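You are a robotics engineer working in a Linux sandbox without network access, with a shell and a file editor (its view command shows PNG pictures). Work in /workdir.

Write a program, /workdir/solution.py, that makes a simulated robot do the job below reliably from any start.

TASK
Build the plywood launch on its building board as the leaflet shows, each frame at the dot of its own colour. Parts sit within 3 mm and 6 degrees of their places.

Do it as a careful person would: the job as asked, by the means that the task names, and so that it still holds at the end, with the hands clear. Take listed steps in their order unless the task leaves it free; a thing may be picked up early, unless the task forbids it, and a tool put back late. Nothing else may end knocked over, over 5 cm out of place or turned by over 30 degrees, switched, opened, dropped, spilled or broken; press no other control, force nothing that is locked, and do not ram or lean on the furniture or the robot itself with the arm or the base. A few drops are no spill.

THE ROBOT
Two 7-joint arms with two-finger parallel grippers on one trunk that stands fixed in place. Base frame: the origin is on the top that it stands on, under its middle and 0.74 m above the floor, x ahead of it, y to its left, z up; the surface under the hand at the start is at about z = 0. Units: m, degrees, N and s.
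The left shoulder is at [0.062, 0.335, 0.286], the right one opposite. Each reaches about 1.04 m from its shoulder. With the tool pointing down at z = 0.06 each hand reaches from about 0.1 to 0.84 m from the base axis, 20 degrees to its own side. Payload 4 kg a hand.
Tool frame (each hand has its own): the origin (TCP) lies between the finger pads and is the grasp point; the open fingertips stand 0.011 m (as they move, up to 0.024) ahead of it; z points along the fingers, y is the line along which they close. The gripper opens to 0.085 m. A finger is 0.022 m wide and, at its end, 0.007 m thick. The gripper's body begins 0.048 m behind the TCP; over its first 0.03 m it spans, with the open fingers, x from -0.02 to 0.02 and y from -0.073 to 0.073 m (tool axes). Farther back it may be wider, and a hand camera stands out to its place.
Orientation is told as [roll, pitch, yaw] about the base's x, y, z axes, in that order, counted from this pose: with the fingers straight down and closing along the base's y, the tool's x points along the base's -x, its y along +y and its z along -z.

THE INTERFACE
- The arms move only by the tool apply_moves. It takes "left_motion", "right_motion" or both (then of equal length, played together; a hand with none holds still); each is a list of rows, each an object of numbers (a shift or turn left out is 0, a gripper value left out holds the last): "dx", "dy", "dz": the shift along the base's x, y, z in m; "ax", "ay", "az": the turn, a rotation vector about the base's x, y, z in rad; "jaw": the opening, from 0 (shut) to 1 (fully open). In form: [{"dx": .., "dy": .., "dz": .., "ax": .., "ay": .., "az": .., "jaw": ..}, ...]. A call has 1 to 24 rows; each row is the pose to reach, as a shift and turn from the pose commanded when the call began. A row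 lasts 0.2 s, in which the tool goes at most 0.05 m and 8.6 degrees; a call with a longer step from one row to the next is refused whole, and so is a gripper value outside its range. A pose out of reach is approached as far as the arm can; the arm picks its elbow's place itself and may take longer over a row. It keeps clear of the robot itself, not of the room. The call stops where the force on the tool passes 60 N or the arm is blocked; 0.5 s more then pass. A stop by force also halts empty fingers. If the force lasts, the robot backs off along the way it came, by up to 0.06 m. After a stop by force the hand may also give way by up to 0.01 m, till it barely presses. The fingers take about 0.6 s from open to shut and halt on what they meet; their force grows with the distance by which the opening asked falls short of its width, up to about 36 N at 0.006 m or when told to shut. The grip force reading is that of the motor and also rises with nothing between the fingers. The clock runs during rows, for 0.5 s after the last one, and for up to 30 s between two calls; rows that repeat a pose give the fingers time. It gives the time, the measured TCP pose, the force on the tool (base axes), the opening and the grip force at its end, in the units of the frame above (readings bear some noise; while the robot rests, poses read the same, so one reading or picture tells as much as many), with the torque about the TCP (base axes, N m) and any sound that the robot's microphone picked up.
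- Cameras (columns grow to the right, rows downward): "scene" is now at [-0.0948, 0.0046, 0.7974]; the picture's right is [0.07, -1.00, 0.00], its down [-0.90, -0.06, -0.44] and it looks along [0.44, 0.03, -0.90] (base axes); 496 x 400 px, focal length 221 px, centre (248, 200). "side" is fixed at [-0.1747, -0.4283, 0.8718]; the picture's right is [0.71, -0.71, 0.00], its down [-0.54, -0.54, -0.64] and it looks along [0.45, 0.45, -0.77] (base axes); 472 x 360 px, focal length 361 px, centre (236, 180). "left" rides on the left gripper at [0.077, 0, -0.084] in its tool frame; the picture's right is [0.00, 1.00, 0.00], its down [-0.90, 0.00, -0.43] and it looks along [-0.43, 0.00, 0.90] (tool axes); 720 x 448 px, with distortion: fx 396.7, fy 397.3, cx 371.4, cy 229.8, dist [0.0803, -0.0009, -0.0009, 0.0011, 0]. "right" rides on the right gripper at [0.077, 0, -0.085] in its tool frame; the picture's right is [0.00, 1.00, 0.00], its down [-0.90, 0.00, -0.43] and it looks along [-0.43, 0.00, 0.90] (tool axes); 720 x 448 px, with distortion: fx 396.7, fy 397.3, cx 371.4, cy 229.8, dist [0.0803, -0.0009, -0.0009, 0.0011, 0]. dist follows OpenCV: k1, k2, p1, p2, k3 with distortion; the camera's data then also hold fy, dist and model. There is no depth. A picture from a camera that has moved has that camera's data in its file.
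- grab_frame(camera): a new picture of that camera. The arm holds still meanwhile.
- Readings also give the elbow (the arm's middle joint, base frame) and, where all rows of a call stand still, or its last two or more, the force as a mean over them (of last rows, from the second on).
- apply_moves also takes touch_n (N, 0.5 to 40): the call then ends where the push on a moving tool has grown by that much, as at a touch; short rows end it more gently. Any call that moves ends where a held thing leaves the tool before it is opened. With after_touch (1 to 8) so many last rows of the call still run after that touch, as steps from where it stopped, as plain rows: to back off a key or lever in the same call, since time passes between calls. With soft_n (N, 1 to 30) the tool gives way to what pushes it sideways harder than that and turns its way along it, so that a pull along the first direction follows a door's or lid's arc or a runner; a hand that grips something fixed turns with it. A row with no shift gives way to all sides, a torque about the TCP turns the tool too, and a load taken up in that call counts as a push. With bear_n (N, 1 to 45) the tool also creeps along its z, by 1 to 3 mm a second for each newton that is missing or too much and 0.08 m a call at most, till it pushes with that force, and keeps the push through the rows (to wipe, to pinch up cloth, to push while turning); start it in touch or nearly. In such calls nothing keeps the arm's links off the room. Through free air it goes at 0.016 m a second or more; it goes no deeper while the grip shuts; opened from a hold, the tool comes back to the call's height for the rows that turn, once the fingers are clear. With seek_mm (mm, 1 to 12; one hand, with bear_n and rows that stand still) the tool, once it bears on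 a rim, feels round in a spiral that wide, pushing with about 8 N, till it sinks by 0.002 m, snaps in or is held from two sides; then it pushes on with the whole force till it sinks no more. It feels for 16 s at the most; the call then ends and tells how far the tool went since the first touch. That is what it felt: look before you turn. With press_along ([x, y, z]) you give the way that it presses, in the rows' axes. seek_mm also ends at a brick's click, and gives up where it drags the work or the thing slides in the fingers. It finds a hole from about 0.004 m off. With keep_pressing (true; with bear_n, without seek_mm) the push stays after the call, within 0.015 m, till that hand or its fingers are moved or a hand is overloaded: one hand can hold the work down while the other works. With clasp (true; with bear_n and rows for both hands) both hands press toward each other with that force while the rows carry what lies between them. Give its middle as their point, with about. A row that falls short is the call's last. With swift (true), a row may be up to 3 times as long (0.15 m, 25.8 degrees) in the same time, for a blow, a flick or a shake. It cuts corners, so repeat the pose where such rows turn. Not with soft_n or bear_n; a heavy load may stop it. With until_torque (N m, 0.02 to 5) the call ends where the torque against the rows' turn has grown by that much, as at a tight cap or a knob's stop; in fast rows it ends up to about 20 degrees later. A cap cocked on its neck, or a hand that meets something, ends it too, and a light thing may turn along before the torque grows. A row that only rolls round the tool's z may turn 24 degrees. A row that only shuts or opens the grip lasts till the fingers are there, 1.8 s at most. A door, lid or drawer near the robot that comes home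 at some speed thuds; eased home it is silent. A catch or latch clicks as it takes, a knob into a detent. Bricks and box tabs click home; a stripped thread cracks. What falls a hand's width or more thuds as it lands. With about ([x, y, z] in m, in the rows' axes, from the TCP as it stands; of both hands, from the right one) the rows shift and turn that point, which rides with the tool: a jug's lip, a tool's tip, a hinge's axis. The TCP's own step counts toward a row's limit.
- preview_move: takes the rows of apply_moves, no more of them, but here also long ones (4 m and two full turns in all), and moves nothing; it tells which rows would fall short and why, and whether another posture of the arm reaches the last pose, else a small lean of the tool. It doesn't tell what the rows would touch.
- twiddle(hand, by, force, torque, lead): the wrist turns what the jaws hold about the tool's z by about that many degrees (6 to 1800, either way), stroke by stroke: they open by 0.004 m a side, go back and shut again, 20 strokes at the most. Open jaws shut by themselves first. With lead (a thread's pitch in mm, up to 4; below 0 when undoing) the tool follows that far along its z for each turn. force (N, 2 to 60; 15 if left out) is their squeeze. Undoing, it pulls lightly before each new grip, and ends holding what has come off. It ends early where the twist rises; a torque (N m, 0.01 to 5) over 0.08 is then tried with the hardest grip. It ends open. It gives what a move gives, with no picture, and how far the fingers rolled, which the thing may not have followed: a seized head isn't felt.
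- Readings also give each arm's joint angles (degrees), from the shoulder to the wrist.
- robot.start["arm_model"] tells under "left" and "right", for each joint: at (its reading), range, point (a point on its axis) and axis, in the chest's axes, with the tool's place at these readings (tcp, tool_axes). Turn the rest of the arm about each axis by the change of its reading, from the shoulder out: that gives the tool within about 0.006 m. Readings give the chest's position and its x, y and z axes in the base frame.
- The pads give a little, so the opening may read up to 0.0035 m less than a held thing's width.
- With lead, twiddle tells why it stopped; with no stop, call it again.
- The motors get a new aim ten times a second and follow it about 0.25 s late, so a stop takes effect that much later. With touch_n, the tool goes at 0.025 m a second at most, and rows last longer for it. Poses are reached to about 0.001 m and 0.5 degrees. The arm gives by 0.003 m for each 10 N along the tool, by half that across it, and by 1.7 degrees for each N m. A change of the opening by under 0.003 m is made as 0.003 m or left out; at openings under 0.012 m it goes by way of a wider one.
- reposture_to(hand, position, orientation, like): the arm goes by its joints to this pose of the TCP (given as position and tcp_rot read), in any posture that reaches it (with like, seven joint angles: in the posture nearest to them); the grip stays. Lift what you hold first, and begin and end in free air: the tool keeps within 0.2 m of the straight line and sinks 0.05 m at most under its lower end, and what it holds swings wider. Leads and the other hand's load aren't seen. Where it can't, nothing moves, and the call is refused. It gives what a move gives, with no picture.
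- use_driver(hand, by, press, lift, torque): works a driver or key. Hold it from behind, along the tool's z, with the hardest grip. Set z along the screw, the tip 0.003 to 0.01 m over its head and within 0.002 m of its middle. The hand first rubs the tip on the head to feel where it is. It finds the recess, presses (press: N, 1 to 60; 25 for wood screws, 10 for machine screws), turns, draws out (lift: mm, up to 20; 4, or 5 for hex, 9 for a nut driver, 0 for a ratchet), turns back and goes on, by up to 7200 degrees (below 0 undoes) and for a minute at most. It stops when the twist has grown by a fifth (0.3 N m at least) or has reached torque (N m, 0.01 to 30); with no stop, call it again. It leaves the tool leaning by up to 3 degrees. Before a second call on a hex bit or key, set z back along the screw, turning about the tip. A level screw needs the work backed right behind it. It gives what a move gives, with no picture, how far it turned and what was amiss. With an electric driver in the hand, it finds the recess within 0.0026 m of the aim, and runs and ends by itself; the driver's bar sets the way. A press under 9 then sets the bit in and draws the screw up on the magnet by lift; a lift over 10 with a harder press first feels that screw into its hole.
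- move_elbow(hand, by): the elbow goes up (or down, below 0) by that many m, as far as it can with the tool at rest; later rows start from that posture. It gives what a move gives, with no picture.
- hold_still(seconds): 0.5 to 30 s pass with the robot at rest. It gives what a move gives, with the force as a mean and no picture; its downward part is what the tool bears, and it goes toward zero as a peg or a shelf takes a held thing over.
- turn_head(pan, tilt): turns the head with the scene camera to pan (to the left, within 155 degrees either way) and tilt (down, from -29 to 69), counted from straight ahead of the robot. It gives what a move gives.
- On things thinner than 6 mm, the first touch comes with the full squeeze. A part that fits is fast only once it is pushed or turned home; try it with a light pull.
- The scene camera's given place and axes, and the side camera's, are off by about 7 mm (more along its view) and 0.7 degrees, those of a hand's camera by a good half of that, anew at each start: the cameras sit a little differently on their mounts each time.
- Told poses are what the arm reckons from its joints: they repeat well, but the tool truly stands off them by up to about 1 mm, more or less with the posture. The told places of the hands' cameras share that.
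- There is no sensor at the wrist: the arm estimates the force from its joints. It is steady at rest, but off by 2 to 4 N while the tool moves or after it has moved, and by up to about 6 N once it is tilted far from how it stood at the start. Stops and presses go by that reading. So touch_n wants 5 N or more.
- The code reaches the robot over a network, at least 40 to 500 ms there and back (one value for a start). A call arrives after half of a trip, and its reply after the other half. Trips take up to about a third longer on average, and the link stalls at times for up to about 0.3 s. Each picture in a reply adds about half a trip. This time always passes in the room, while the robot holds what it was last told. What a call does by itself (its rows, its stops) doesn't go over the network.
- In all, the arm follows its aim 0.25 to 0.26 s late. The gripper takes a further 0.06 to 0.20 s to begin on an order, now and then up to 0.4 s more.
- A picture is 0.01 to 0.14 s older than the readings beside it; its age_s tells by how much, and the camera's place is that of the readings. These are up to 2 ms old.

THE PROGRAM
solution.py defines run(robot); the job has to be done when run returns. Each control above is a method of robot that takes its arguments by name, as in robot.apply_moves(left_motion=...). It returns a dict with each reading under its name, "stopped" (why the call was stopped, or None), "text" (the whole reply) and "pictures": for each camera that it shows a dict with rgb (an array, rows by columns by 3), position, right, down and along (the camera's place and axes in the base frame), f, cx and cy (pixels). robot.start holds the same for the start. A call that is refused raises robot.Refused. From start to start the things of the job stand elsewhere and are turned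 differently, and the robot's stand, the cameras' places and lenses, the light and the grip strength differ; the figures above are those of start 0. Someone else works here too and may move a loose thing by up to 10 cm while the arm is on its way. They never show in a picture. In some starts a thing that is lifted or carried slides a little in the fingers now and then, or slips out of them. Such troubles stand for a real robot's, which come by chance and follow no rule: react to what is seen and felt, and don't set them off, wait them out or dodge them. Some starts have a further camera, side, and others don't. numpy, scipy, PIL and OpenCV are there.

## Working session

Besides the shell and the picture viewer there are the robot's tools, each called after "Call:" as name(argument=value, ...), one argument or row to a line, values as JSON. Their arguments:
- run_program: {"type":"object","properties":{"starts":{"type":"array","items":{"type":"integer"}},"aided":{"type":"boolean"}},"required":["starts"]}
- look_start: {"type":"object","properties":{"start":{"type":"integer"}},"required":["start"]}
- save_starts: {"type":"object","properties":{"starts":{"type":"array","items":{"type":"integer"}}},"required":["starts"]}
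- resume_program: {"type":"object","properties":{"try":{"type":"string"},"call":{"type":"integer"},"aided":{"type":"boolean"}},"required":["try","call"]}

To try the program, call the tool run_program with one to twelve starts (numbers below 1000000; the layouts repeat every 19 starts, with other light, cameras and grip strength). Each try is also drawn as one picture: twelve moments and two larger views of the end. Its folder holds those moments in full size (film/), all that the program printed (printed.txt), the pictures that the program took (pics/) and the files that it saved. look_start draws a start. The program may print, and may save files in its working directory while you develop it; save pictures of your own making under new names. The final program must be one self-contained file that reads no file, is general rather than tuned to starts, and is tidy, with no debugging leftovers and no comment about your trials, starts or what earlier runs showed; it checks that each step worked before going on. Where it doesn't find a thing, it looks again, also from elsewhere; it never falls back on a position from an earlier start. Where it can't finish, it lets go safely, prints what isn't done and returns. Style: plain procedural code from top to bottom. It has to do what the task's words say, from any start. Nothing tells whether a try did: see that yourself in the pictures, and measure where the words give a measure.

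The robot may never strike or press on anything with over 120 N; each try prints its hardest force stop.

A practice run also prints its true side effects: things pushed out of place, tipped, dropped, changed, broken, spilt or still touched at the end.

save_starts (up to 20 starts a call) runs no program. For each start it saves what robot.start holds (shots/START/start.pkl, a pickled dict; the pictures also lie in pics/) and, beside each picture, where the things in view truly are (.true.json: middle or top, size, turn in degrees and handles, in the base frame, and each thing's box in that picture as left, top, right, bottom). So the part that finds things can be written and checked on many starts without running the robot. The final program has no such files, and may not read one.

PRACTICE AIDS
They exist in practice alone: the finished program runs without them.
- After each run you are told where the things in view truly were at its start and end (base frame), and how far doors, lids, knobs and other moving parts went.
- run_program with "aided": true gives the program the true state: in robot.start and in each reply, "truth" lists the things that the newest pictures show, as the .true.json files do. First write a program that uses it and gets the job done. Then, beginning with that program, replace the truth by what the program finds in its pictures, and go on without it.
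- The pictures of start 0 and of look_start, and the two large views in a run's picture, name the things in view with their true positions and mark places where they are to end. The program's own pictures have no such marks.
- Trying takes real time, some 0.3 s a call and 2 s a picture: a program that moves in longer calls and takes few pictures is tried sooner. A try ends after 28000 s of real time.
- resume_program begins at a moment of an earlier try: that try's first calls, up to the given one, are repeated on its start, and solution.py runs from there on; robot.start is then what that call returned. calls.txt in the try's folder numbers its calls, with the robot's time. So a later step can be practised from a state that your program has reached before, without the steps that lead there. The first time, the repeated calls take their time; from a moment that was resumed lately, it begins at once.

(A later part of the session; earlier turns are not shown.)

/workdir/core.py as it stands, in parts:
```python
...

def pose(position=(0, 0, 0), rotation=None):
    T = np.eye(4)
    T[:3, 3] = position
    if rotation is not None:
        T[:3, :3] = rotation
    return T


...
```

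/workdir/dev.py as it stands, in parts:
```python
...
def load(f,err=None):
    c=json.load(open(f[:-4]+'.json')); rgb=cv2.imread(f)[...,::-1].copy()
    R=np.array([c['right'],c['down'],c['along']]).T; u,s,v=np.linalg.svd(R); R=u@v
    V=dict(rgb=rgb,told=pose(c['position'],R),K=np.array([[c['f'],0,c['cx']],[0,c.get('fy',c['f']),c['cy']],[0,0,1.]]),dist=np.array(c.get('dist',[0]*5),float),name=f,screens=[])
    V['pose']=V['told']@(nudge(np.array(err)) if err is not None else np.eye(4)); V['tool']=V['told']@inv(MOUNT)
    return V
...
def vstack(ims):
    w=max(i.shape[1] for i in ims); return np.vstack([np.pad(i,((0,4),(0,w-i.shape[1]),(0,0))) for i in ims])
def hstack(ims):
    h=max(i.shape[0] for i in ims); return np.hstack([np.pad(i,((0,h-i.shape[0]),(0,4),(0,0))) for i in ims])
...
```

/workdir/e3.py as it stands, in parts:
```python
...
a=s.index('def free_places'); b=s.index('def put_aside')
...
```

Call:
run_program(
  starts=[240,241,242,243,244,245,246,247,248,249,250,251],
)

```text
start 240: the program ran to its end; ended at 1596 s after 830 calls; force stops 0; side effects: none; picture: runs/032_start240/film.png
truly, at the start (base frame, m): plywood keel middle [0.395, -0.083, 0.035], turned -90.0 degrees; red dot frame middle [0.185, 0.255, 0.039], turned -90.0 degrees; orange dot frame middle [0.315, 0.15, 0.035], turned -90.0 degrees; yellow dot frame middle [0.315, 0.203, 0.039], turned -90.0 degrees; green dot frame middle [0.185, 0.15, 0.039], turned -90.0 degrees; blue dot frame middle [0.315, 0.255, 0.035], turned -90.0 degrees; purple dot frame middle [0.185, 0.203, 0.039], turned -90.0 degrees; ballast saddle middle [0.562, 0.237, 0.011], turned -163.0 degrees; ballast saddle middle [0.216, 0.325, 0.011], turned -58.0 degrees;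 deck stringer middle [0.423, -0.053, 0.008], turned -94.0 degrees; deck stringer middle [0.35, -0.08, 0.015], turned -90.0 degrees; aft deck middle [0.283, -0.339, 0.016], turned -126.0 degrees; fore deck middle [0.499, -0.367, 0.009], turned -94.0 degrees; wheelhouse middle [0.062, -0.224, 0.022], turned -123.0 degrees; wheelhouse roof middle [0.072, -0.433, 0.012], turned 4.0 degrees; ship funnel middle [0.408, 0.216, 0.021], turned 172.0 degrees
truly, at the end (base frame, m): plywood keel middle [0.19, -0.083, 0.043], turned -90.0 degrees; red dot frame middle [0.19, 0.055, 0.046], turned -89.0 degrees; orange dot frame middle [0.19, 0.005, 0.043], turned 90.0 degrees; yellow dot frame middle [0.19, -0.045, 0.047], turned 90.0 degrees; green dot frame middle [0.19, -0.095, 0.046], turned -90.0 degrees; blue dot frame middle [0.19, -0.145, 0.043], turned 90.0 degrees; purple dot frame middle [0.19, -0.192, 0.046], turned 90.0 degrees; ballast saddle middle [0.19, -0.071, 0.045], turned 90.0 degrees; ballast saddle middle [0.19, -0.021, 0.045], turned -90.0 degrees; deck stringer middle [0.212, -0.045, 0.066], turned -90.0 degrees; deck stringer middle [0.168, -0.045, 0.066], turned -90.0 degrees; aft deck middle [0.191, 0.001, 0.09], turned -89.0 degrees; fore deck middle [0.19, -0.155, 0.083], turned -90.0 degrees; wheelhouse middle [0.19, -0.137, 0.1], turned -90.0 degrees; wheelhouse roof middle [0.19, -0.137, 0.127], turned 90.0 degrees; ship funnel middle [0.191, -0.009, 0.113], turned 112.0 degrees
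the saddle needs another grip
the saddle slipped out of the fingers
the mast doesn't seem to sit in its place
The launch is built.

start 241: the program ran to its end; ended at 1685 s after 930 calls; force stops 0; side effects: none; picture: runs/032_start241/film.png
truly, at the start (base frame, m): plywood keel middle [0.395, -0.033, 0.035], turned -90.0 degrees; red dot frame middle [0.185, 0.305, 0.039], turned -90.0 degrees; orange dot frame middle [0.315, 0.2, 0.035], turned -90.0 degrees; yellow dot frame middle [0.315, 0.253, 0.039], turned -90.0 degrees; green dot frame middle [0.185, 0.2, 0.039], turned -90.0 degrees; blue dot frame middle [0.315, 0.305, 0.035], turned -90.0 degrees; purple dot frame middle [0.185, 0.253, 0.039], turned -90.0 degrees; ballast saddle middle [0.455, 0.326, 0.011], turned 16.0 degrees; ballast saddle middle [0.22, 0.39, 0.011], turned 74.0 degrees; deck stringer middle [0.174, -0.085, 0.015], turned 159.0 degrees; deck stringer middle [0.222, 0.049, 0.015], turned 161.0 degrees; aft deck middle [0.304, -0.355, 0.016], turned -173.0 degrees; fore deck middle [0.502, -0.318, 0.009], turned -139.0 degrees; wheelhouse middle [0.18, -0.296, 0.022], turned -72.0 degrees; wheelhouse roof middle [0.032, -0.171, 0.012], turned -175.0 degrees; ship funnel middle [0.329, 0.121, 0.021], turned 96.0 degrees
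truly, at the end (base frame, m): plywood keel middle [0.19, -0.033, 0.043], turned -90.0 degrees; red dot frame middle [0.19, 0.105, 0.046], turned -89.0 degrees; orange dot frame middle [0.19, 0.055, 0.043], turned -90.0 degrees; yellow dot frame middle [0.19, 0.005, 0.047], turned -90.0 degrees; green dot frame middle [0.19, -0.045, 0.046], turned -90.0 degrees; blue dot frame middle [0.19, -0.095, 0.043], turned -91.0 degrees; purple dot frame middle [0.19, -0.142, 0.046], turned -90.0 degrees; ballast saddle middle [0.19, 0.03, 0.045], turned -90.0 degrees; ballast saddle middle [0.19, -0.02, 0.045], turned -89.0 degrees; deck stringer middle [0.212, 0.004, 0.066], turned -90.0 degrees; deck stringer middle [0.168, 0.004, 0.066], turned 90.0 degrees; aft deck middle [0.19, 0.051, 0.09], turned -89.0 degrees; fore deck middle [0.191, -0.105, 0.083], turned -90.0 degrees; wheelhouse middle [0.191, -0.087, 0.1], turned -90.0 degrees; wheelhouse roof middle [0.191, -0.087, 0.127], turned 90.0 degrees; ship funnel middle [0.19, 0.04, 0.113], turned -22.0 degrees
the yellow frame slipped out of the fingers
the purple frame doesn't seem to sit in its place
The launch is built.

start 242: the program ran to its end; ended at 1516 s after 802 calls; force stops 0; side effects: none; picture: runs/032_start242/film.png
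truly, at the start (base frame, m): plywood keel middle [0.395, -0.083, 0.035], turned -90.0 degrees; red dot frame middle [0.185, 0.255, 0.039], turned -90.0 degrees; orange dot frame middle [0.315, 0.15, 0.035], turned -90.0 degrees; yellow dot frame middle [0.315, 0.203, 0.039], turned -90.0 degrees; green dot frame middle [0.185, 0.15, 0.039], turned -90.0 degrees; blue dot frame middle [0.315, 0.255, 0.035], turned -90.0 degrees; purple dot frame middle [0.185, 0.203, 0.039], turned -90.0 degrees; ballast saddle middle [0.087, 0.19, 0.011], turned 128.0 degrees; ballast saddle middle [0.327, 0.407, 0.011], turned 62.0 degrees; deck stringer middle [0.198, -0.059, 0.015], turned 7.0 degrees; deck stringer middle [0.35, -0.08, 0.015], turned -90.0 degrees; aft deck middle [0.313, -0.324, 0.016], turned -92.0 degrees; fore deck middle [0.515, -0.41, 0.009], turned 73.0 degrees; wheelhouse middle [0.201, -0.439, 0.022], turned -121.0 degrees; wheelhouse roof middle [-0.013, -0.209, 0.012], turned -76.0 degrees; ship funnel middle [0.1, 0.247, 0.021], turned 101.0 degrees
truly, at the end (base frame, m): plywood keel middle [0.19, -0.083, 0.043], turned -90.0 degrees; red dot frame middle [0.19, 0.055, 0.046], turned -89.0 degrees; orange dot frame middle [0.19, 0.004, 0.043], turned 91.0 degrees; yellow dot frame middle [0.19, -0.045, 0.047], turned 91.0 degrees; green dot frame middle [0.19, -0.096, 0.046], turned -89.0 degrees; blue dot frame middle [0.19, -0.146, 0.043], turned 91.0 degrees; purple dot frame middle [0.19, -0.192, 0.046], turned 90.0 degrees; ballast saddle middle [0.19, -0.02, 0.045], turned -90.0 degrees; ballast saddle middle [0.19, -0.071, 0.045], turned 90.0 degrees; deck stringer middle [0.168, -0.045, 0.066], turned 90.0 degrees; deck stringer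 middle [0.212, -0.044, 0.066], turned -90.0 degrees; aft deck middle [0.191, 0.0, 0.09], turned -90.0 degrees; fore deck middle [0.191, -0.155, 0.083], turned -90.0 degrees; wheelhouse middle [0.191, -0.136, 0.1], turned -89.0 degrees; wheelhouse roof middle [0.191, -0.136, 0.127], turned -89.0 degrees; ship funnel middle [0.191, -0.011, 0.113], turned 98.0 degrees
The launch is built.

start 243: the program ran to its end; ended at 1530 s after 855 calls; force stops 0; side effects: none; picture: runs/032_start243/film.png
truly, at the start (base frame, m): plywood keel middle [0.445, 0.067, 0.035], turned -90.0 degrees; red dot frame middle [0.235, 0.405, 0.039], turned -90.0 degrees; orange dot frame middle [0.365, 0.3, 0.035], turned -90.0 degrees; yellow dot frame middle [0.365, 0.353, 0.039], turned -90.0 degrees; green dot frame middle [0.235, 0.3, 0.039], turned -90.0 degrees; blue dot frame middle [0.365, 0.405, 0.035], turned -90.0 degrees; purple dot frame middle [0.235, 0.353, 0.039], turned -90.0 degrees; ballast saddle middle [0.225, 0.473, 0.011], turned 57.0 degrees; ballast saddle middle [0.442, 0.271, 0.011], turned 84.0 degrees; deck stringer middle [0.226, -0.03, 0.015], turned -23.0 degrees; deck stringer middle [0.186, 0.25, 0.008], turned -179.0 degrees; aft deck middle [0.261, -0.239, 0.016], turned -109.0 degrees; fore deck middle [0.608, -0.212, 0.009], turned -116.0 degrees; wheelhouse middle [0.11, 0.12, 0.022], turned -117.0 degrees; wheelhouse roof middle [0.048, -0.195, 0.012], turned 103.0 degrees; ship funnel middle [0.483, 0.223, 0.021], turned -180.0 degrees
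truly, at the end (base frame, m): plywood keel middle [0.24, 0.067, 0.043], turned -90.0 degrees; red dot frame middle [0.24, 0.205, 0.046], turned -89.0 degrees; orange dot frame middle [0.24, 0.155, 0.043], turned -89.0 degrees; yellow dot frame middle [0.24, 0.105, 0.047], turned 91.0 degrees; green dot frame middle [0.24, 0.055, 0.046], turned -89.0 degrees; blue dot frame middle [0.24, 0.005, 0.043], turned 91.0 degrees; purple dot frame middle [0.24, -0.042, 0.046], turned 90.0 degrees; ballast saddle middle [0.24, 0.13, 0.045], turned -90.0 degrees; ballast saddle middle [0.24, 0.08, 0.045], turned 89.0 degrees; deck stringer middle [0.218, 0.105, 0.066], turned 90.0 degrees; deck stringer middle [0.262, 0.105, 0.066], turned 90.0 degrees; aft deck middle [0.24, 0.15, 0.09], turned -89.0 degrees; fore deck middle [0.241, -0.005, 0.083], turned -90.0 degrees; wheelhouse middle [0.24, 0.014, 0.1], turned -90.0 degrees; wheelhouse roof middle [0.24, 0.013, 0.127], turned -90.0 degrees; ship funnel middle [0.24, 0.14, 0.113], turned 61.0 degrees
the right arm has no clear way
the right arm has no clear way
the mast slipped out of the fingers
The launch is built.

start 244: the program ran to its end; ended at 1436 s after 805 calls; force stops 0; side effects: none; picture: runs/032_start244/film.png
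truly, at the start (base frame, m): plywood keel middle [0.495, 0.117, 0.035], turned -90.0 degrees; red dot frame middle [0.285, 0.455, 0.039], turned -90.0 degrees; orange dot frame middle [0.415, 0.35, 0.035], turned -90.0 degrees; yellow dot frame middle [0.415, 0.403, 0.039], turned -90.0 degrees; green dot frame middle [0.285, 0.35, 0.039], turned -90.0 degrees; blue dot frame middle [0.415, 0.455, 0.035], turned -90.0 degrees; purple dot frame middle [0.285, 0.403, 0.039], turned -90.0 degrees; ballast saddle middle [0.372, 0.552, 0.011], turned -154.0 degrees; ballast saddle middle [0.549, 0.53, 0.011], turned -39.0 degrees; deck stringer middle [0.323, 0.21, 0.015], turned 0.0 degrees; deck stringer middle [0.45, 0.12, 0.015], turned -90.0 degrees; aft deck middle [0.356, -0.182, 0.016], turned 26.0 degrees; fore deck middle [0.654, -0.174, 0.009], turned -166.0 degrees; wheelhouse middle [0.219, -0.13, 0.022], turned -107.0 degrees; wheelhouse roof middle [0.1, -0.208, 0.012], turned -105.0 degrees; ship funnel middle [0.184, 0.574, 0.021], turned -136.0 degrees
truly, at the end (base frame, m): plywood keel middle [0.29, 0.117, 0.043], turned -90.0 degrees; red dot frame middle [0.29, 0.255, 0.046], turned -90.0 degrees; orange dot frame middle [0.29, 0.205, 0.043], turned -90.0 degrees; yellow dot frame middle [0.29, 0.155, 0.047], turned -90.0 degrees; green dot frame middle [0.29, 0.105, 0.046], turned 90.0 degrees; blue dot frame middle [0.29, 0.055, 0.043], turned 90.0 degrees; purple dot frame middle [0.29, 0.008, 0.046], turned 90.0 degrees; ballast saddle middle [0.29, 0.13, 0.045], turned -90.0 degrees; ballast saddle middle [0.29, 0.181, 0.045], turned -89.0 degrees; deck stringer middle [0.268, 0.154, 0.066], turned 90.0 degrees; deck stringer middle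 [0.312, 0.155, 0.066], turned -90.0 degrees; aft deck middle [0.291, 0.2, 0.09], turned -90.0 degrees; fore deck middle [0.291, 0.046, 0.083], turned -90.0 degrees; wheelhouse middle [0.291, 0.064, 0.1], turned -91.0 degrees; wheelhouse roof middle [0.292, 0.064, 0.127], turned -91.0 degrees; ship funnel middle [0.291, 0.189, 0.113], turned -106.0 degrees
The launch is built.

start 245: the program ran to its end; ended at 1645 s after 875 calls; force stops 0; side effects: none; picture: runs/032_start245/film.png
truly, at the start (base frame, m): plywood keel middle [0.395, 0.017, 0.035], turned -90.0 degrees; red dot frame middle [0.185, 0.355, 0.039], turned -90.0 degrees; orange dot frame middle [0.315, 0.25, 0.035], turned -90.0 degrees; yellow dot frame middle [0.315, 0.303, 0.039], turned -90.0 degrees; green dot frame middle [0.185, 0.25, 0.039], turned -90.0 degrees; blue dot frame middle [0.315, 0.355, 0.035], turned -90.0 degrees; purple dot frame middle [0.185, 0.303, 0.039], turned -90.0 degrees; ballast saddle middle [0.354, 0.423, 0.011], turned -4.0 degrees; ballast saddle middle [0.401, 0.328, 0.011], turned 90.0 degrees; deck stringer middle [0.2, -0.048, 0.015], turned 9.0 degrees; deck stringer middle [0.165, 0.064, 0.015], turned 0.0 degrees; aft deck middle [0.281, -0.258, 0.016], turned -90.0 degrees; fore deck middle [0.451, -0.273, 0.009], turned 125.0 degrees; wheelhouse middle [0.186, -0.201, 0.022], turned -92.0 degrees; wheelhouse roof middle [-0.019, -0.143, 0.012], turned -66.0 degrees; ship funnel middle [0.36, 0.482, 0.021], turned 81.0 degrees
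truly, at the end (base frame, m): plywood keel middle [0.19, 0.017, 0.043], turned -90.0 degrees; red dot frame middle [0.19, 0.154, 0.046], turned -89.0 degrees; orange dot frame middle [0.19, 0.104, 0.043], turned -90.0 degrees; yellow dot frame middle [0.19, 0.054, 0.047], turned 90.0 degrees; green dot frame middle [0.19, 0.004, 0.046], turned -89.0 degrees; blue dot frame middle [0.19, -0.046, 0.043], turned 92.0 degrees; purple dot frame middle [0.19, -0.093, 0.046], turned -89.0 degrees; ballast saddle middle [0.19, 0.079, 0.045], turned 90.0 degrees; deck stringer middle [0.212, 0.054, 0.066], turned 90.0 degrees; deck stringer middle [0.168, 0.053, 0.066], turned -90.0 degrees; aft deck middle [0.189, 0.1, 0.09], turned -90.0 degrees; fore deck middle [0.19, -0.056, 0.083], turned -90.0 degrees; wheelhouse middle [0.19, -0.037, 0.1], turned -90.0 degrees; wheelhouse roof middle [0.19, -0.037, 0.127], turned -90.0 degrees; ship funnel middle [0.189, 0.089, 0.113], turned -130.0 degrees; wooden mast middle [0.191, -0.037, 0.166], turned 65.0 degrees
the mast slipped out of the fingers
The launch is built.

start 246: the program ran to its end; ended at 1639 s after 917 calls; force stops 0; side effects: none; picture: runs/032_start246/film.png
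truly, at the start (base frame, m): plywood keel middle [0.495, -0.083, 0.035], turned -90.0 degrees; red dot frame middle [0.285, 0.255, 0.039], turned -90.0 degrees; orange dot frame middle [0.415, 0.15, 0.035], turned -90.0 degrees; yellow dot frame middle [0.415, 0.203, 0.039], turned -90.0 degrees; green dot frame middle [0.285, 0.15, 0.039], turned -90.0 degrees; blue dot frame middle [0.415, 0.255, 0.035], turned -90.0 degrees; purple dot frame middle [0.285, 0.203, 0.039], turned -90.0 degrees; ballast saddle middle [0.08, 0.052, 0.011], turned -147.0 degrees; ballast saddle middle [0.539, -0.147, 0.011], turned -89.0 degrees; deck stringer middle [0.298, -0.086, 0.015], turned 150.0 degrees; deck stringer middle [0.45, -0.08, 0.015], turned -90.0 degrees; aft deck middle [0.413, -0.387, 0.016], turned 167.0 degrees; fore deck middle [0.63, -0.359, 0.009], turned -16.0 degrees; wheelhouse middle [0.152, -0.173, 0.022], turned -98.0 degrees; wheelhouse roof middle [0.236, -0.466, 0.012], turned 2.0 degrees; ship funnel middle [0.301, 0.11, 0.021], turned -37.0 degrees
truly, at the end (base frame, m): plywood keel middle [0.29, -0.083, 0.043], turned -90.0 degrees; red dot frame middle [0.29, 0.055, 0.046], turned 91.0 degrees; orange dot frame middle [0.29, 0.005, 0.043], turned 91.0 degrees; yellow dot frame middle [0.29, -0.045, 0.047], turned -89.0 degrees; green dot frame middle [0.29, -0.095, 0.046], turned 91.0 degrees; blue dot frame middle [0.29, -0.145, 0.043], turned -90.0 degrees; purple dot frame middle [0.29, -0.192, 0.046], turned 90.0 degrees; ballast saddle middle [0.29, -0.071, 0.045], turned -90.0 degrees; ballast saddle middle [0.29, -0.02, 0.045], turned 90.0 degrees; deck stringer middle [0.268, -0.047, 0.066], turned 90.0 degrees; deck stringer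 middle [0.312, -0.046, 0.066], turned -90.0 degrees; aft deck middle [0.291, 0.0, 0.09], turned -90.0 degrees; fore deck middle [0.291, -0.154, 0.083], turned -90.0 degrees; wheelhouse middle [0.291, -0.135, 0.1], turned -89.0 degrees; wheelhouse roof middle [0.291, -0.136, 0.127], turned -89.0 degrees; ship funnel middle [0.291, -0.01, 0.113], turned -66.0 degrees
the yellow frame slipped out of the fingers
the blue frame slipped out of the fingers
the saddle needs another grip
the roof wasn't seen in the hand
The launch is built.

start 247: the program ran to its end; ended at 1437 s after 782 calls; force stops 0; side effects: none; picture: runs/032_start247/film.png
truly, at the start (base frame, m): plywood keel middle [0.445, 0.067, 0.035], turned -90.0 degrees; red dot frame middle [0.235, 0.405, 0.039], turned -90.0 degrees; orange dot frame middle [0.365, 0.3, 0.035], turned -90.0 degrees; yellow dot frame middle [0.365, 0.353, 0.039], turned -90.0 degrees; green dot frame middle [0.235, 0.3, 0.039], turned -90.0 degrees; blue dot frame middle [0.365, 0.405, 0.035], turned -90.0 degrees; purple dot frame middle [0.235, 0.353, 0.039], turned -90.0 degrees; ballast saddle middle [0.458, 0.325, 0.011], turned 11.0 degrees; ballast saddle middle [0.454, 0.45, 0.011], turned 138.0 degrees; deck stringer middle [0.477, 0.142, 0.008], turned -93.0 degrees; deck stringer middle [0.4, 0.07, 0.015], turned -90.0 degrees; aft deck middle [0.286, -0.241, 0.016], turned -97.0 degrees; fore deck middle [0.546, -0.222, 0.009], turned -135.0 degrees; wheelhouse middle [0.167, -0.155, 0.022], turned -9.0 degrees; wheelhouse roof middle [0.053, -0.226, 0.012], turned -177.0 degrees; ship funnel middle [0.089, 0.246, 0.021], turned 64.0 degrees
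truly, at the end (base frame, m): plywood keel middle [0.24, 0.067, 0.043], turned -90.0 degrees; red dot frame middle [0.24, 0.205, 0.046], turned -90.0 degrees; orange dot frame middle [0.24, 0.155, 0.043], turned 90.0 degrees; yellow dot frame middle [0.24, 0.105, 0.047], turned -90.0 degrees; green dot frame middle [0.24, 0.055, 0.046], turned 90.0 degrees; blue dot frame middle [0.24, 0.005, 0.043], turned -90.0 degrees; purple dot frame middle [0.24, -0.042, 0.046], turned 90.0 degrees; ballast saddle middle [0.24, 0.081, 0.045], turned 90.0 degrees; ballast saddle middle [0.24, 0.131, 0.045], turned -90.0 degrees; deck stringer middle [0.262, 0.105, 0.066], turned -90.0 degrees; deck stringer middle [0.218, 0.105, 0.066], turned 90.0 degrees; aft deck middle [0.241, 0.15, 0.09], turned -90.0 degrees; fore deck middle [0.24, -0.005, 0.083], turned -89.0 degrees; wheelhouse middle [0.241, 0.014, 0.1], turned -89.0 degrees; wheelhouse roof middle [0.241, 0.014, 0.127], turned -89.0 degrees; ship funnel middle [0.24, 0.139, 0.113], turned 62.0 degrees
the saddle isn't where it was
The launch is built.

start 248: the program ran to its end; ended at 2079 s after 1024 calls; force stops 0; side effects: none; picture: runs/032_start248/film.png
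truly, at the start (base frame, m): plywood keel middle [0.495, 0.117, 0.035], turned -90.0 degrees; red dot frame middle [0.285, 0.455, 0.039], turned -90.0 degrees; orange dot frame middle [0.415, 0.35, 0.035], turned -90.0 degrees; yellow dot frame middle [0.415, 0.403, 0.039], turned -90.0 degrees; green dot frame middle [0.285, 0.35, 0.039], turned -90.0 degrees; blue dot frame middle [0.415, 0.455, 0.035], turned -90.0 degrees; purple dot frame middle [0.285, 0.403, 0.039], turned -90.0 degrees; ballast saddle middle [0.181, 0.248, 0.011], turned 81.0 degrees; ballast saddle middle [0.537, 0.155, 0.011], turned 6.0 degrees; deck stringer middle [0.272, 0.015, 0.015], turned 167.0 degrees; deck stringer middle [0.258, 0.168, 0.015], turned -167.0 degrees; aft deck middle [0.428, -0.137, 0.016], turned -112.0 degrees; fore deck middle [0.633, -0.14, 0.009], turned 22.0 degrees; wheelhouse middle [0.245, -0.106, 0.022], turned 59.0 degrees; wheelhouse roof middle [0.154, -0.205, 0.012], turned -140.0 degrees; ship funnel middle [0.492, 0.406, 0.021], turned 90.0 degrees
truly, at the end (base frame, m): plywood keel middle [0.29, 0.118, 0.043], turned -90.0 degrees; red dot frame middle [0.29, 0.255, 0.046], turned 90.0 degrees; orange dot frame middle [0.29, 0.205, 0.043], turned -90.0 degrees; yellow dot frame middle [0.29, 0.155, 0.047], turned -90.0 degrees; green dot frame middle [0.29, 0.105, 0.046], turned 90.0 degrees; blue dot frame middle [0.29, 0.055, 0.043], turned -90.0 degrees; purple dot frame middle [0.29, 0.008, 0.046], turned 90.0 degrees; ballast saddle middle [0.29, 0.131, 0.045], turned 90.0 degrees; ballast saddle middle [0.29, 0.18, 0.045], turned 90.0 degrees; deck stringer middle [0.312, 0.154, 0.066], turned -90.0 degrees; deck stringer middle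 [0.268, 0.154, 0.066], turned 90.0 degrees; aft deck middle [0.289, 0.201, 0.09], turned -90.0 degrees; fore deck middle [0.29, 0.046, 0.083], turned -90.0 degrees; wheelhouse middle [0.29, 0.064, 0.1], turned -90.0 degrees; wheelhouse roof middle [0.289, 0.063, 0.127], turned -90.0 degrees; ship funnel middle [0.289, 0.191, 0.113], turned -30.0 degrees
the wheelhouse isn't where it was
the wheelhouse slipped out of the fingers
the bollard slipped out of the fingers
the bollard needs another grip
The launch is built.

start 249: the program ran to its end; ended at 1298 s after 774 calls; force stops 0; side effects: none; picture: runs/032_start249/film.png
truly, at the start (base frame, m): plywood keel middle [0.495, 0.017, 0.035], turned -90.0 degrees; red dot frame middle [0.285, 0.355, 0.039], turned -90.0 degrees; orange dot frame middle [0.415, 0.25, 0.035], turned -90.0 degrees; yellow dot frame middle [0.415, 0.303, 0.039], turned -90.0 degrees; green dot frame middle [0.285, 0.25, 0.039], turned -90.0 degrees; blue dot frame middle [0.415, 0.355, 0.035], turned -90.0 degrees; purple dot frame middle [0.285, 0.303, 0.039], turned -90.0 degrees; ballast saddle middle [0.104, 0.17, 0.011], turned 98.0 degrees; ballast saddle middle [0.507, 0.218, 0.011], turned -151.0 degrees; deck stringer middle [0.261, 0.067, 0.015], turned 23.0 degrees; deck stringer middle [0.594, -0.167, 0.008], turned -7.0 degrees; aft deck middle [0.395, -0.256, 0.016], turned -85.0 degrees; fore deck middle [0.653, -0.285, 0.009], turned 7.0 degrees; wheelhouse middle [0.17, -0.04, 0.022], turned -164.0 degrees; wheelhouse roof middle [0.163, -0.261, 0.012], turned 62.0 degrees; ship funnel middle [0.374, 0.438, 0.021], turned -44.0 degrees
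truly, at the end (base frame, m): plywood keel middle [0.29, 0.017, 0.043], turned -90.0 degrees; red dot frame middle [0.29, 0.155, 0.046], turned -90.0 degrees; orange dot frame middle [0.29, 0.105, 0.043], turned -90.0 degrees; yellow dot frame middle [0.29, 0.055, 0.047], turned -90.0 degrees; green dot frame middle [0.29, 0.005, 0.046], turned -90.0 degrees; blue dot frame middle [0.29, -0.045, 0.043], turned -89.0 degrees; purple dot frame middle [0.29, -0.092, 0.046], turned 91.0 degrees; ballast saddle middle [0.29, 0.08, 0.045], turned -90.0 degrees; ballast saddle middle [0.29, 0.03, 0.045], turned -90.0 degrees; deck stringer middle [0.268, 0.055, 0.066], turned -90.0 degrees; deck stringer middle [0.312, 0.055, 0.066], turned 90.0 degrees; aft deck middle [0.291, 0.101, 0.09], turned -90.0 degrees; fore deck middle [0.29, -0.054, 0.083], turned -90.0 degrees; wheelhouse middle [0.29, -0.036, 0.1], turned -90.0 degrees; wheelhouse roof middle [0.29, -0.035, 0.127], turned 90.0 degrees; ship funnel middle [0.29, 0.09, 0.113], turned -136.0 degrees
the funnel isn't where it was
The launch is built.

start 250: the program ran to its end; ended at 1427 s after 825 calls; force stops 0; side effects: none; picture: runs/032_start250/film.png
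truly, at the start (base frame, m): plywood keel middle [0.495, -0.083, 0.035], turned -90.0 degrees; red dot frame middle [0.285, 0.255, 0.039], turned -90.0 degrees; orange dot frame middle [0.415, 0.15, 0.035], turned -90.0 degrees; yellow dot frame middle [0.415, 0.203, 0.039], turned -90.0 degrees; green dot frame middle [0.285, 0.15, 0.039], turned -90.0 degrees; blue dot frame middle [0.415, 0.255, 0.035], turned -90.0 degrees; purple dot frame middle [0.285, 0.203, 0.039], turned -90.0 degrees; ballast saddle middle [0.157, 0.234, 0.011], turned 47.0 degrees; ballast saddle middle [0.468, 0.31, 0.011], turned 95.0 degrees; deck stringer middle [0.322, -0.183, 0.015], turned 2.0 degrees; deck stringer middle [0.288, -0.074, 0.015], turned -135.0 degrees; aft deck middle [0.399, -0.338, 0.016], turned -84.0 degrees; fore deck middle [0.589, -0.356, 0.009], turned 21.0 degrees; wheelhouse middle [0.097, -0.186, 0.022], turned -25.0 degrees; wheelhouse roof middle [0.209, -0.371, 0.012], turned 3.0 degrees; ship funnel middle [0.392, -0.234, 0.021], turned -94.0 degrees
truly, at the end (base frame, m): plywood keel middle [0.29, -0.082, 0.043], turned -90.0 degrees; red dot frame middle [0.29, 0.055, 0.046], turned 90.0 degrees; orange dot frame middle [0.29, 0.005, 0.043], turned 90.0 degrees; yellow dot frame middle [0.29, -0.045, 0.047], turned 90.0 degrees; green dot frame middle [0.29, -0.094, 0.046], turned 90.0 degrees; blue dot frame middle [0.29, -0.144, 0.043], turned 90.0 degrees; purple dot frame middle [0.29, -0.191, 0.046], turned 90.0 degrees; ballast saddle middle [0.29, -0.069, 0.045], turned 90.0 degrees; ballast saddle middle [0.29, -0.02, 0.045], turned 90.0 degrees; deck stringer middle [0.312, -0.043, 0.066], turned -90.0 degrees; deck stringer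 middle [0.268, -0.044, 0.066], turned 90.0 degrees; aft deck middle [0.291, 0.002, 0.09], turned -90.0 degrees; fore deck middle [0.291, -0.153, 0.083], turned -90.0 degrees; wheelhouse middle [0.29, -0.134, 0.1], turned -90.0 degrees; wheelhouse roof middle [0.29, -0.133, 0.127], turned -90.0 degrees; ship funnel middle [0.291, -0.008, 0.113], turned -154.0 degrees
the fore deck slipped out of the fingers
The launch is built.

start 251: the program ran to its end; ended at 1214 s after 770 calls; force stops 0; side effects: none; picture: runs/032_start251/film.png
truly, at the start (base frame, m): plywood keel middle [0.495, -0.033, 0.035], turned -90.0 degrees; red dot frame middle [0.285, 0.305, 0.039], turned -90.0 degrees; orange dot frame middle [0.415, 0.2, 0.035], turned -90.0 degrees; yellow dot frame middle [0.415, 0.253, 0.039], turned -90.0 degrees; green dot frame middle [0.285, 0.2, 0.039], turned -90.0 degrees; blue dot frame middle [0.415, 0.305, 0.035], turned -90.0 degrees; purple dot frame middle [0.285, 0.253, 0.039], turned -90.0 degrees; ballast saddle middle [0.492, 0.335, 0.011], turned 43.0 degrees; ballast saddle middle [0.418, 0.125, 0.011], turned 32.0 degrees; deck stringer middle [0.303, 0.008, 0.015], turned -165.0 degrees; deck stringer middle [0.45, -0.03, 0.015], turned -90.0 degrees; aft deck middle [0.43, -0.307, 0.016], turned -88.0 degrees; fore deck middle [0.612, -0.253, 0.009], turned -161.0 degrees; wheelhouse middle [0.261, -0.282, 0.022], turned 165.0 degrees; wheelhouse roof middle [0.15, -0.101, 0.012], turned 72.0 degrees; ship funnel middle [0.279, 0.387, 0.021], turned 112.0 degrees
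truly, at the end (base frame, m): plywood keel middle [0.29, -0.033, 0.043], turned -90.0 degrees; red dot frame middle [0.29, 0.105, 0.046], turned 90.0 degrees; orange dot frame middle [0.29, 0.055, 0.043], turned -90.0 degrees; yellow dot frame middle [0.29, 0.005, 0.047], turned -90.0 degrees; green dot frame middle [0.29, -0.045, 0.046], turned 90.0 degrees; blue dot frame middle [0.29, -0.095, 0.043], turned -90.0 degrees; purple dot frame middle [0.29, -0.142, 0.046], turned 90.0 degrees; ballast saddle middle [0.29, 0.03, 0.045], turned -90.0 degrees; ballast saddle middle [0.29, -0.02, 0.045], turned -90.0 degrees; deck stringer middle [0.268, 0.005, 0.066], turned 90.0 degrees; deck stringer middle [0.312, 0.006, 0.066], turned -90.0 degrees; aft deck middle [0.291, 0.051, 0.09], turned -90.0 degrees; fore deck middle [0.291, -0.105, 0.083], turned -90.0 degrees; wheelhouse middle [0.291, -0.086, 0.1], turned -90.0 degrees; wheelhouse roof middle [0.291, -0.086, 0.127], turned 90.0 degrees; ship funnel middle [0.291, 0.04, 0.113], turned -157.0 degrees
The launch is built.
```

```bash
cd /workdir && cat ends.py && OMP_NUM_THREADS=1 python3 ends.py 032 && ls runs/032_start240 runs/032_start240/film
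```

```text
"""ends.py RUN: the watcher's last picture of each try"""
import sys,glob,os,cv2,json,numpy as np
ims=[]
for d in sorted(glob.glob('runs/%s_*'%sys.argv[1]),key=lambda d:int(d.split('start')[1])):
    fs=sorted(glob.glob(d+'/pics/*.png'),key=lambda f:int(os.path.basename(f).split('_')[0]))[-2:]
    f=max(fs,key=lambda f:json.load(open(f[:-4]+'.json'))['along'][2])
    im=cv2.imread(f); im=(255*(im/255.)**.75).astype(np.uint8)[60:440,130:610]; im=cv2.resize(im,None,fx=.8,fy=.8,interpolation=cv2.INTER_AREA)
    cv2.putText(im,d.split('_')[1],(3,15),0,.5,(0,255,255),1); ims.append(im)
while len(ims)%4: ims.append(ims[0]*0)
cv2.imwrite('view/a.png',np.vstack([np.hstack(ims[i:i+4]) for i in range(0,len(ims),4)]))
runs/032_start240:
calls.txt
film
film.png
pics
printed.txt
solution.py

runs/032_start240/film:
00_0s.png
01_49s.png
02_128s.png
03_182s.png
04_258s.png
05_364s.png
06_567s.png
07_792s.png
08_982s.png
09_1148s.png
10_1421s.png
11_1596s.png
```

View /workdir/view/a.png

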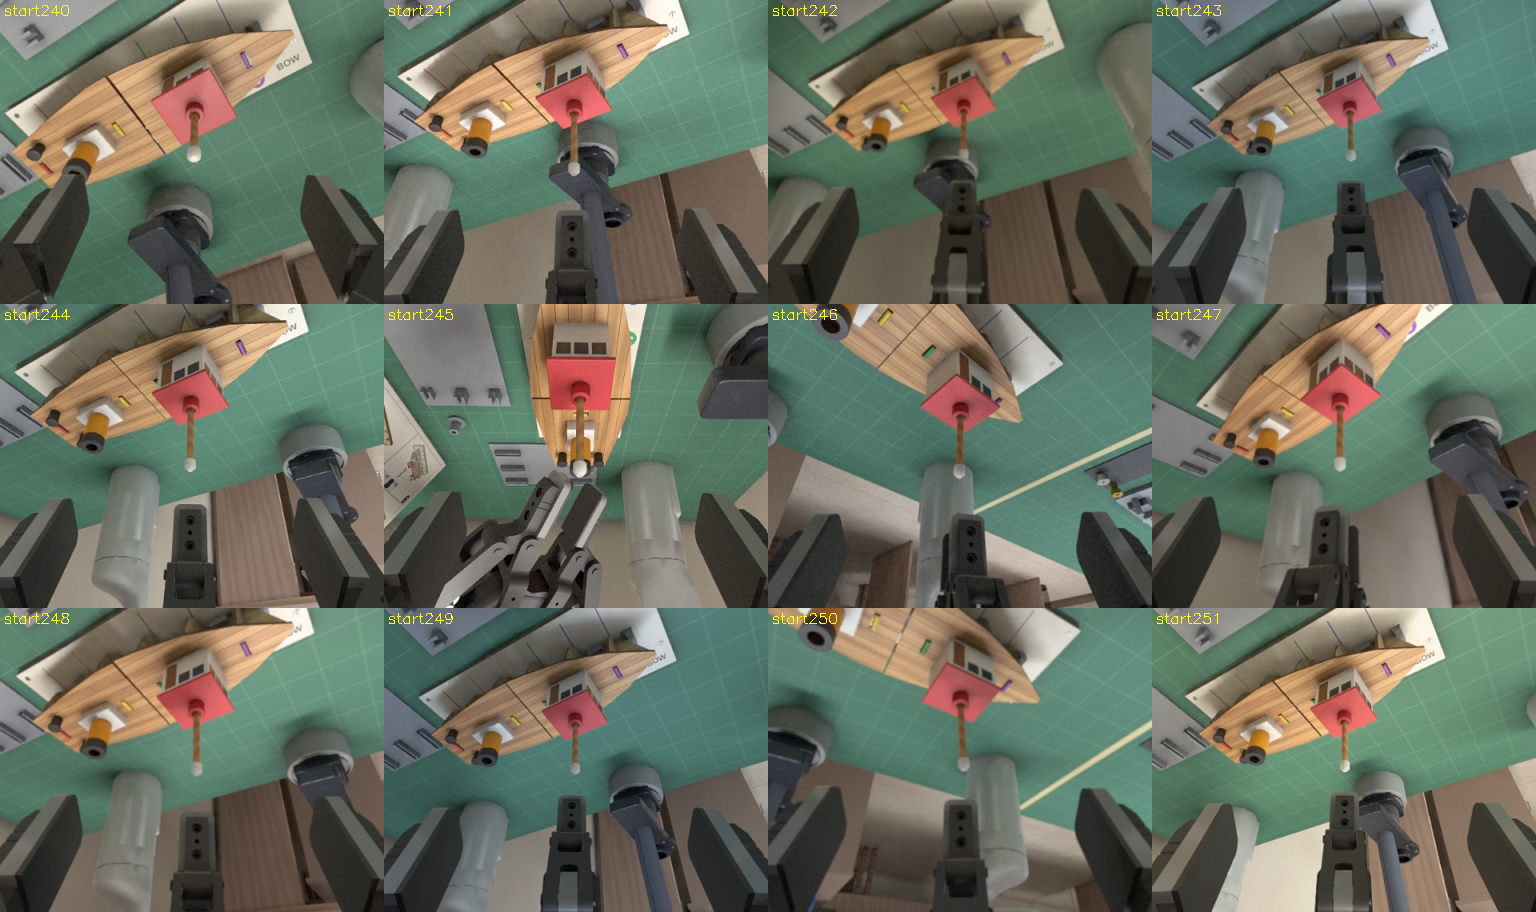

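```bash
cd /workdir && cat runs/032_start245/printed.txt | head -30; ls runs/032_start245/pics | wc -l; python3 -c "
import cv2
im=cv2.imread('runs/032_start245/film.png'); print(im.shape)
im=cv2.imread('runs/032_start245/film/00_0s.png'); print(im.shape)"
```

```text
the mast slipped out of the fingers
The launch is built.
478
(1000, 1280, 3)
(400, 640, 3)
```

View /workdir/runs/032_start245/film.png

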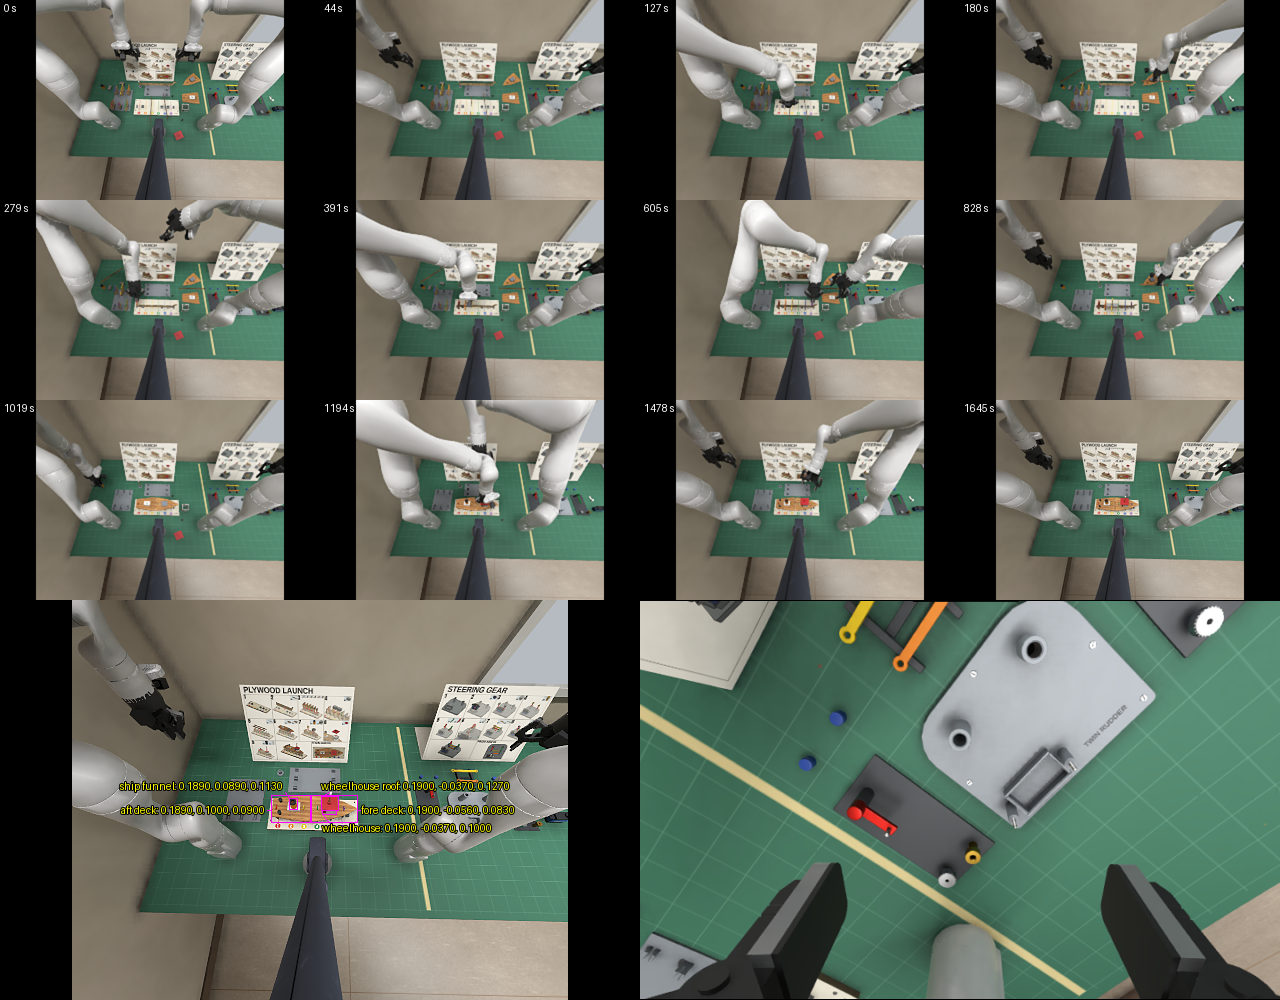

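```bash
cd /workdir && cat > chk032.py <<'E'
"""chk032.py RUN: latest hand picture that shows the aft end of the boat, cropped on it"""
import sys,glob,os,cv2,json,re,numpy as np
K={240:(.19,-.083),241:(.19,-.033),242:(.19,-.083),243:(.24,.067),244:(.29,.117),245:(.19,.017),246:(.29,-.083),247:(.24,.067),248:(.29,.118),249:(.29,.017),250:(.29,-.082),251:(.29,-.033)}
def proj(c,p):
    d=np.array(p)-np.array(c['position']); z=d@np.array(c['along'])
    return np.array([c['cx']+c['f']*(d@np.array(c['right']))/z,c['cy']+c['f']*(d@np.array(c['down']))/z]),z
ims=[]
for s,(kx,ky) in K.items():
    d='runs/032_start%d'%s
    fs=sorted(glob.glob(d+'/pics/*.png'),key=lambda f:int(os.path.basename(f).split('_')[0]))
    got=[]
    for f in fs[::-1]:
        if 'scene' in f or 'side' in f or not os.path.exists(f[:-4]+'.json'): continue
        c=json.load(open(f[:-4]+'.json'))
        uv,z=proj(c,[kx,ky+.13,.09])
        if z>.05 and z<.3 and 90<uv[0]<630 and 70<uv[1]<300:
            got.append((f,uv,z))
        if len(got)==2: break
    for f,uv,z in got:
        im=cv2.imread(f); im=(255*(im/255.)**.75).astype(np.uint8)
        r=int(400*.06/z); im=cv2.copyMakeBorder(im,300,300,300,300,0)
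        x,y=(uv+300).astype(int); im=cv2.resize(im[y-r:y+r,x-r:x+r],(256,256))
        cv2.putText(im,'%d %s/%s'%(s,os.path.basename(f)[:-4],os.path.basename(fs[-1]).split('_')[0]),(3,15),0,.45,(0,255,255),1); ims.append(im)
while len(ims)%6: ims.append(ims[0]*0)
cv2.imwrite('view/a.png',np.vstack([np.hstack(ims[i:i+6]) for i in range(0,len(ims),6)]))
E
OMP_NUM_THREADS=1 python3 chk032.py
```

```text
(no output)
```

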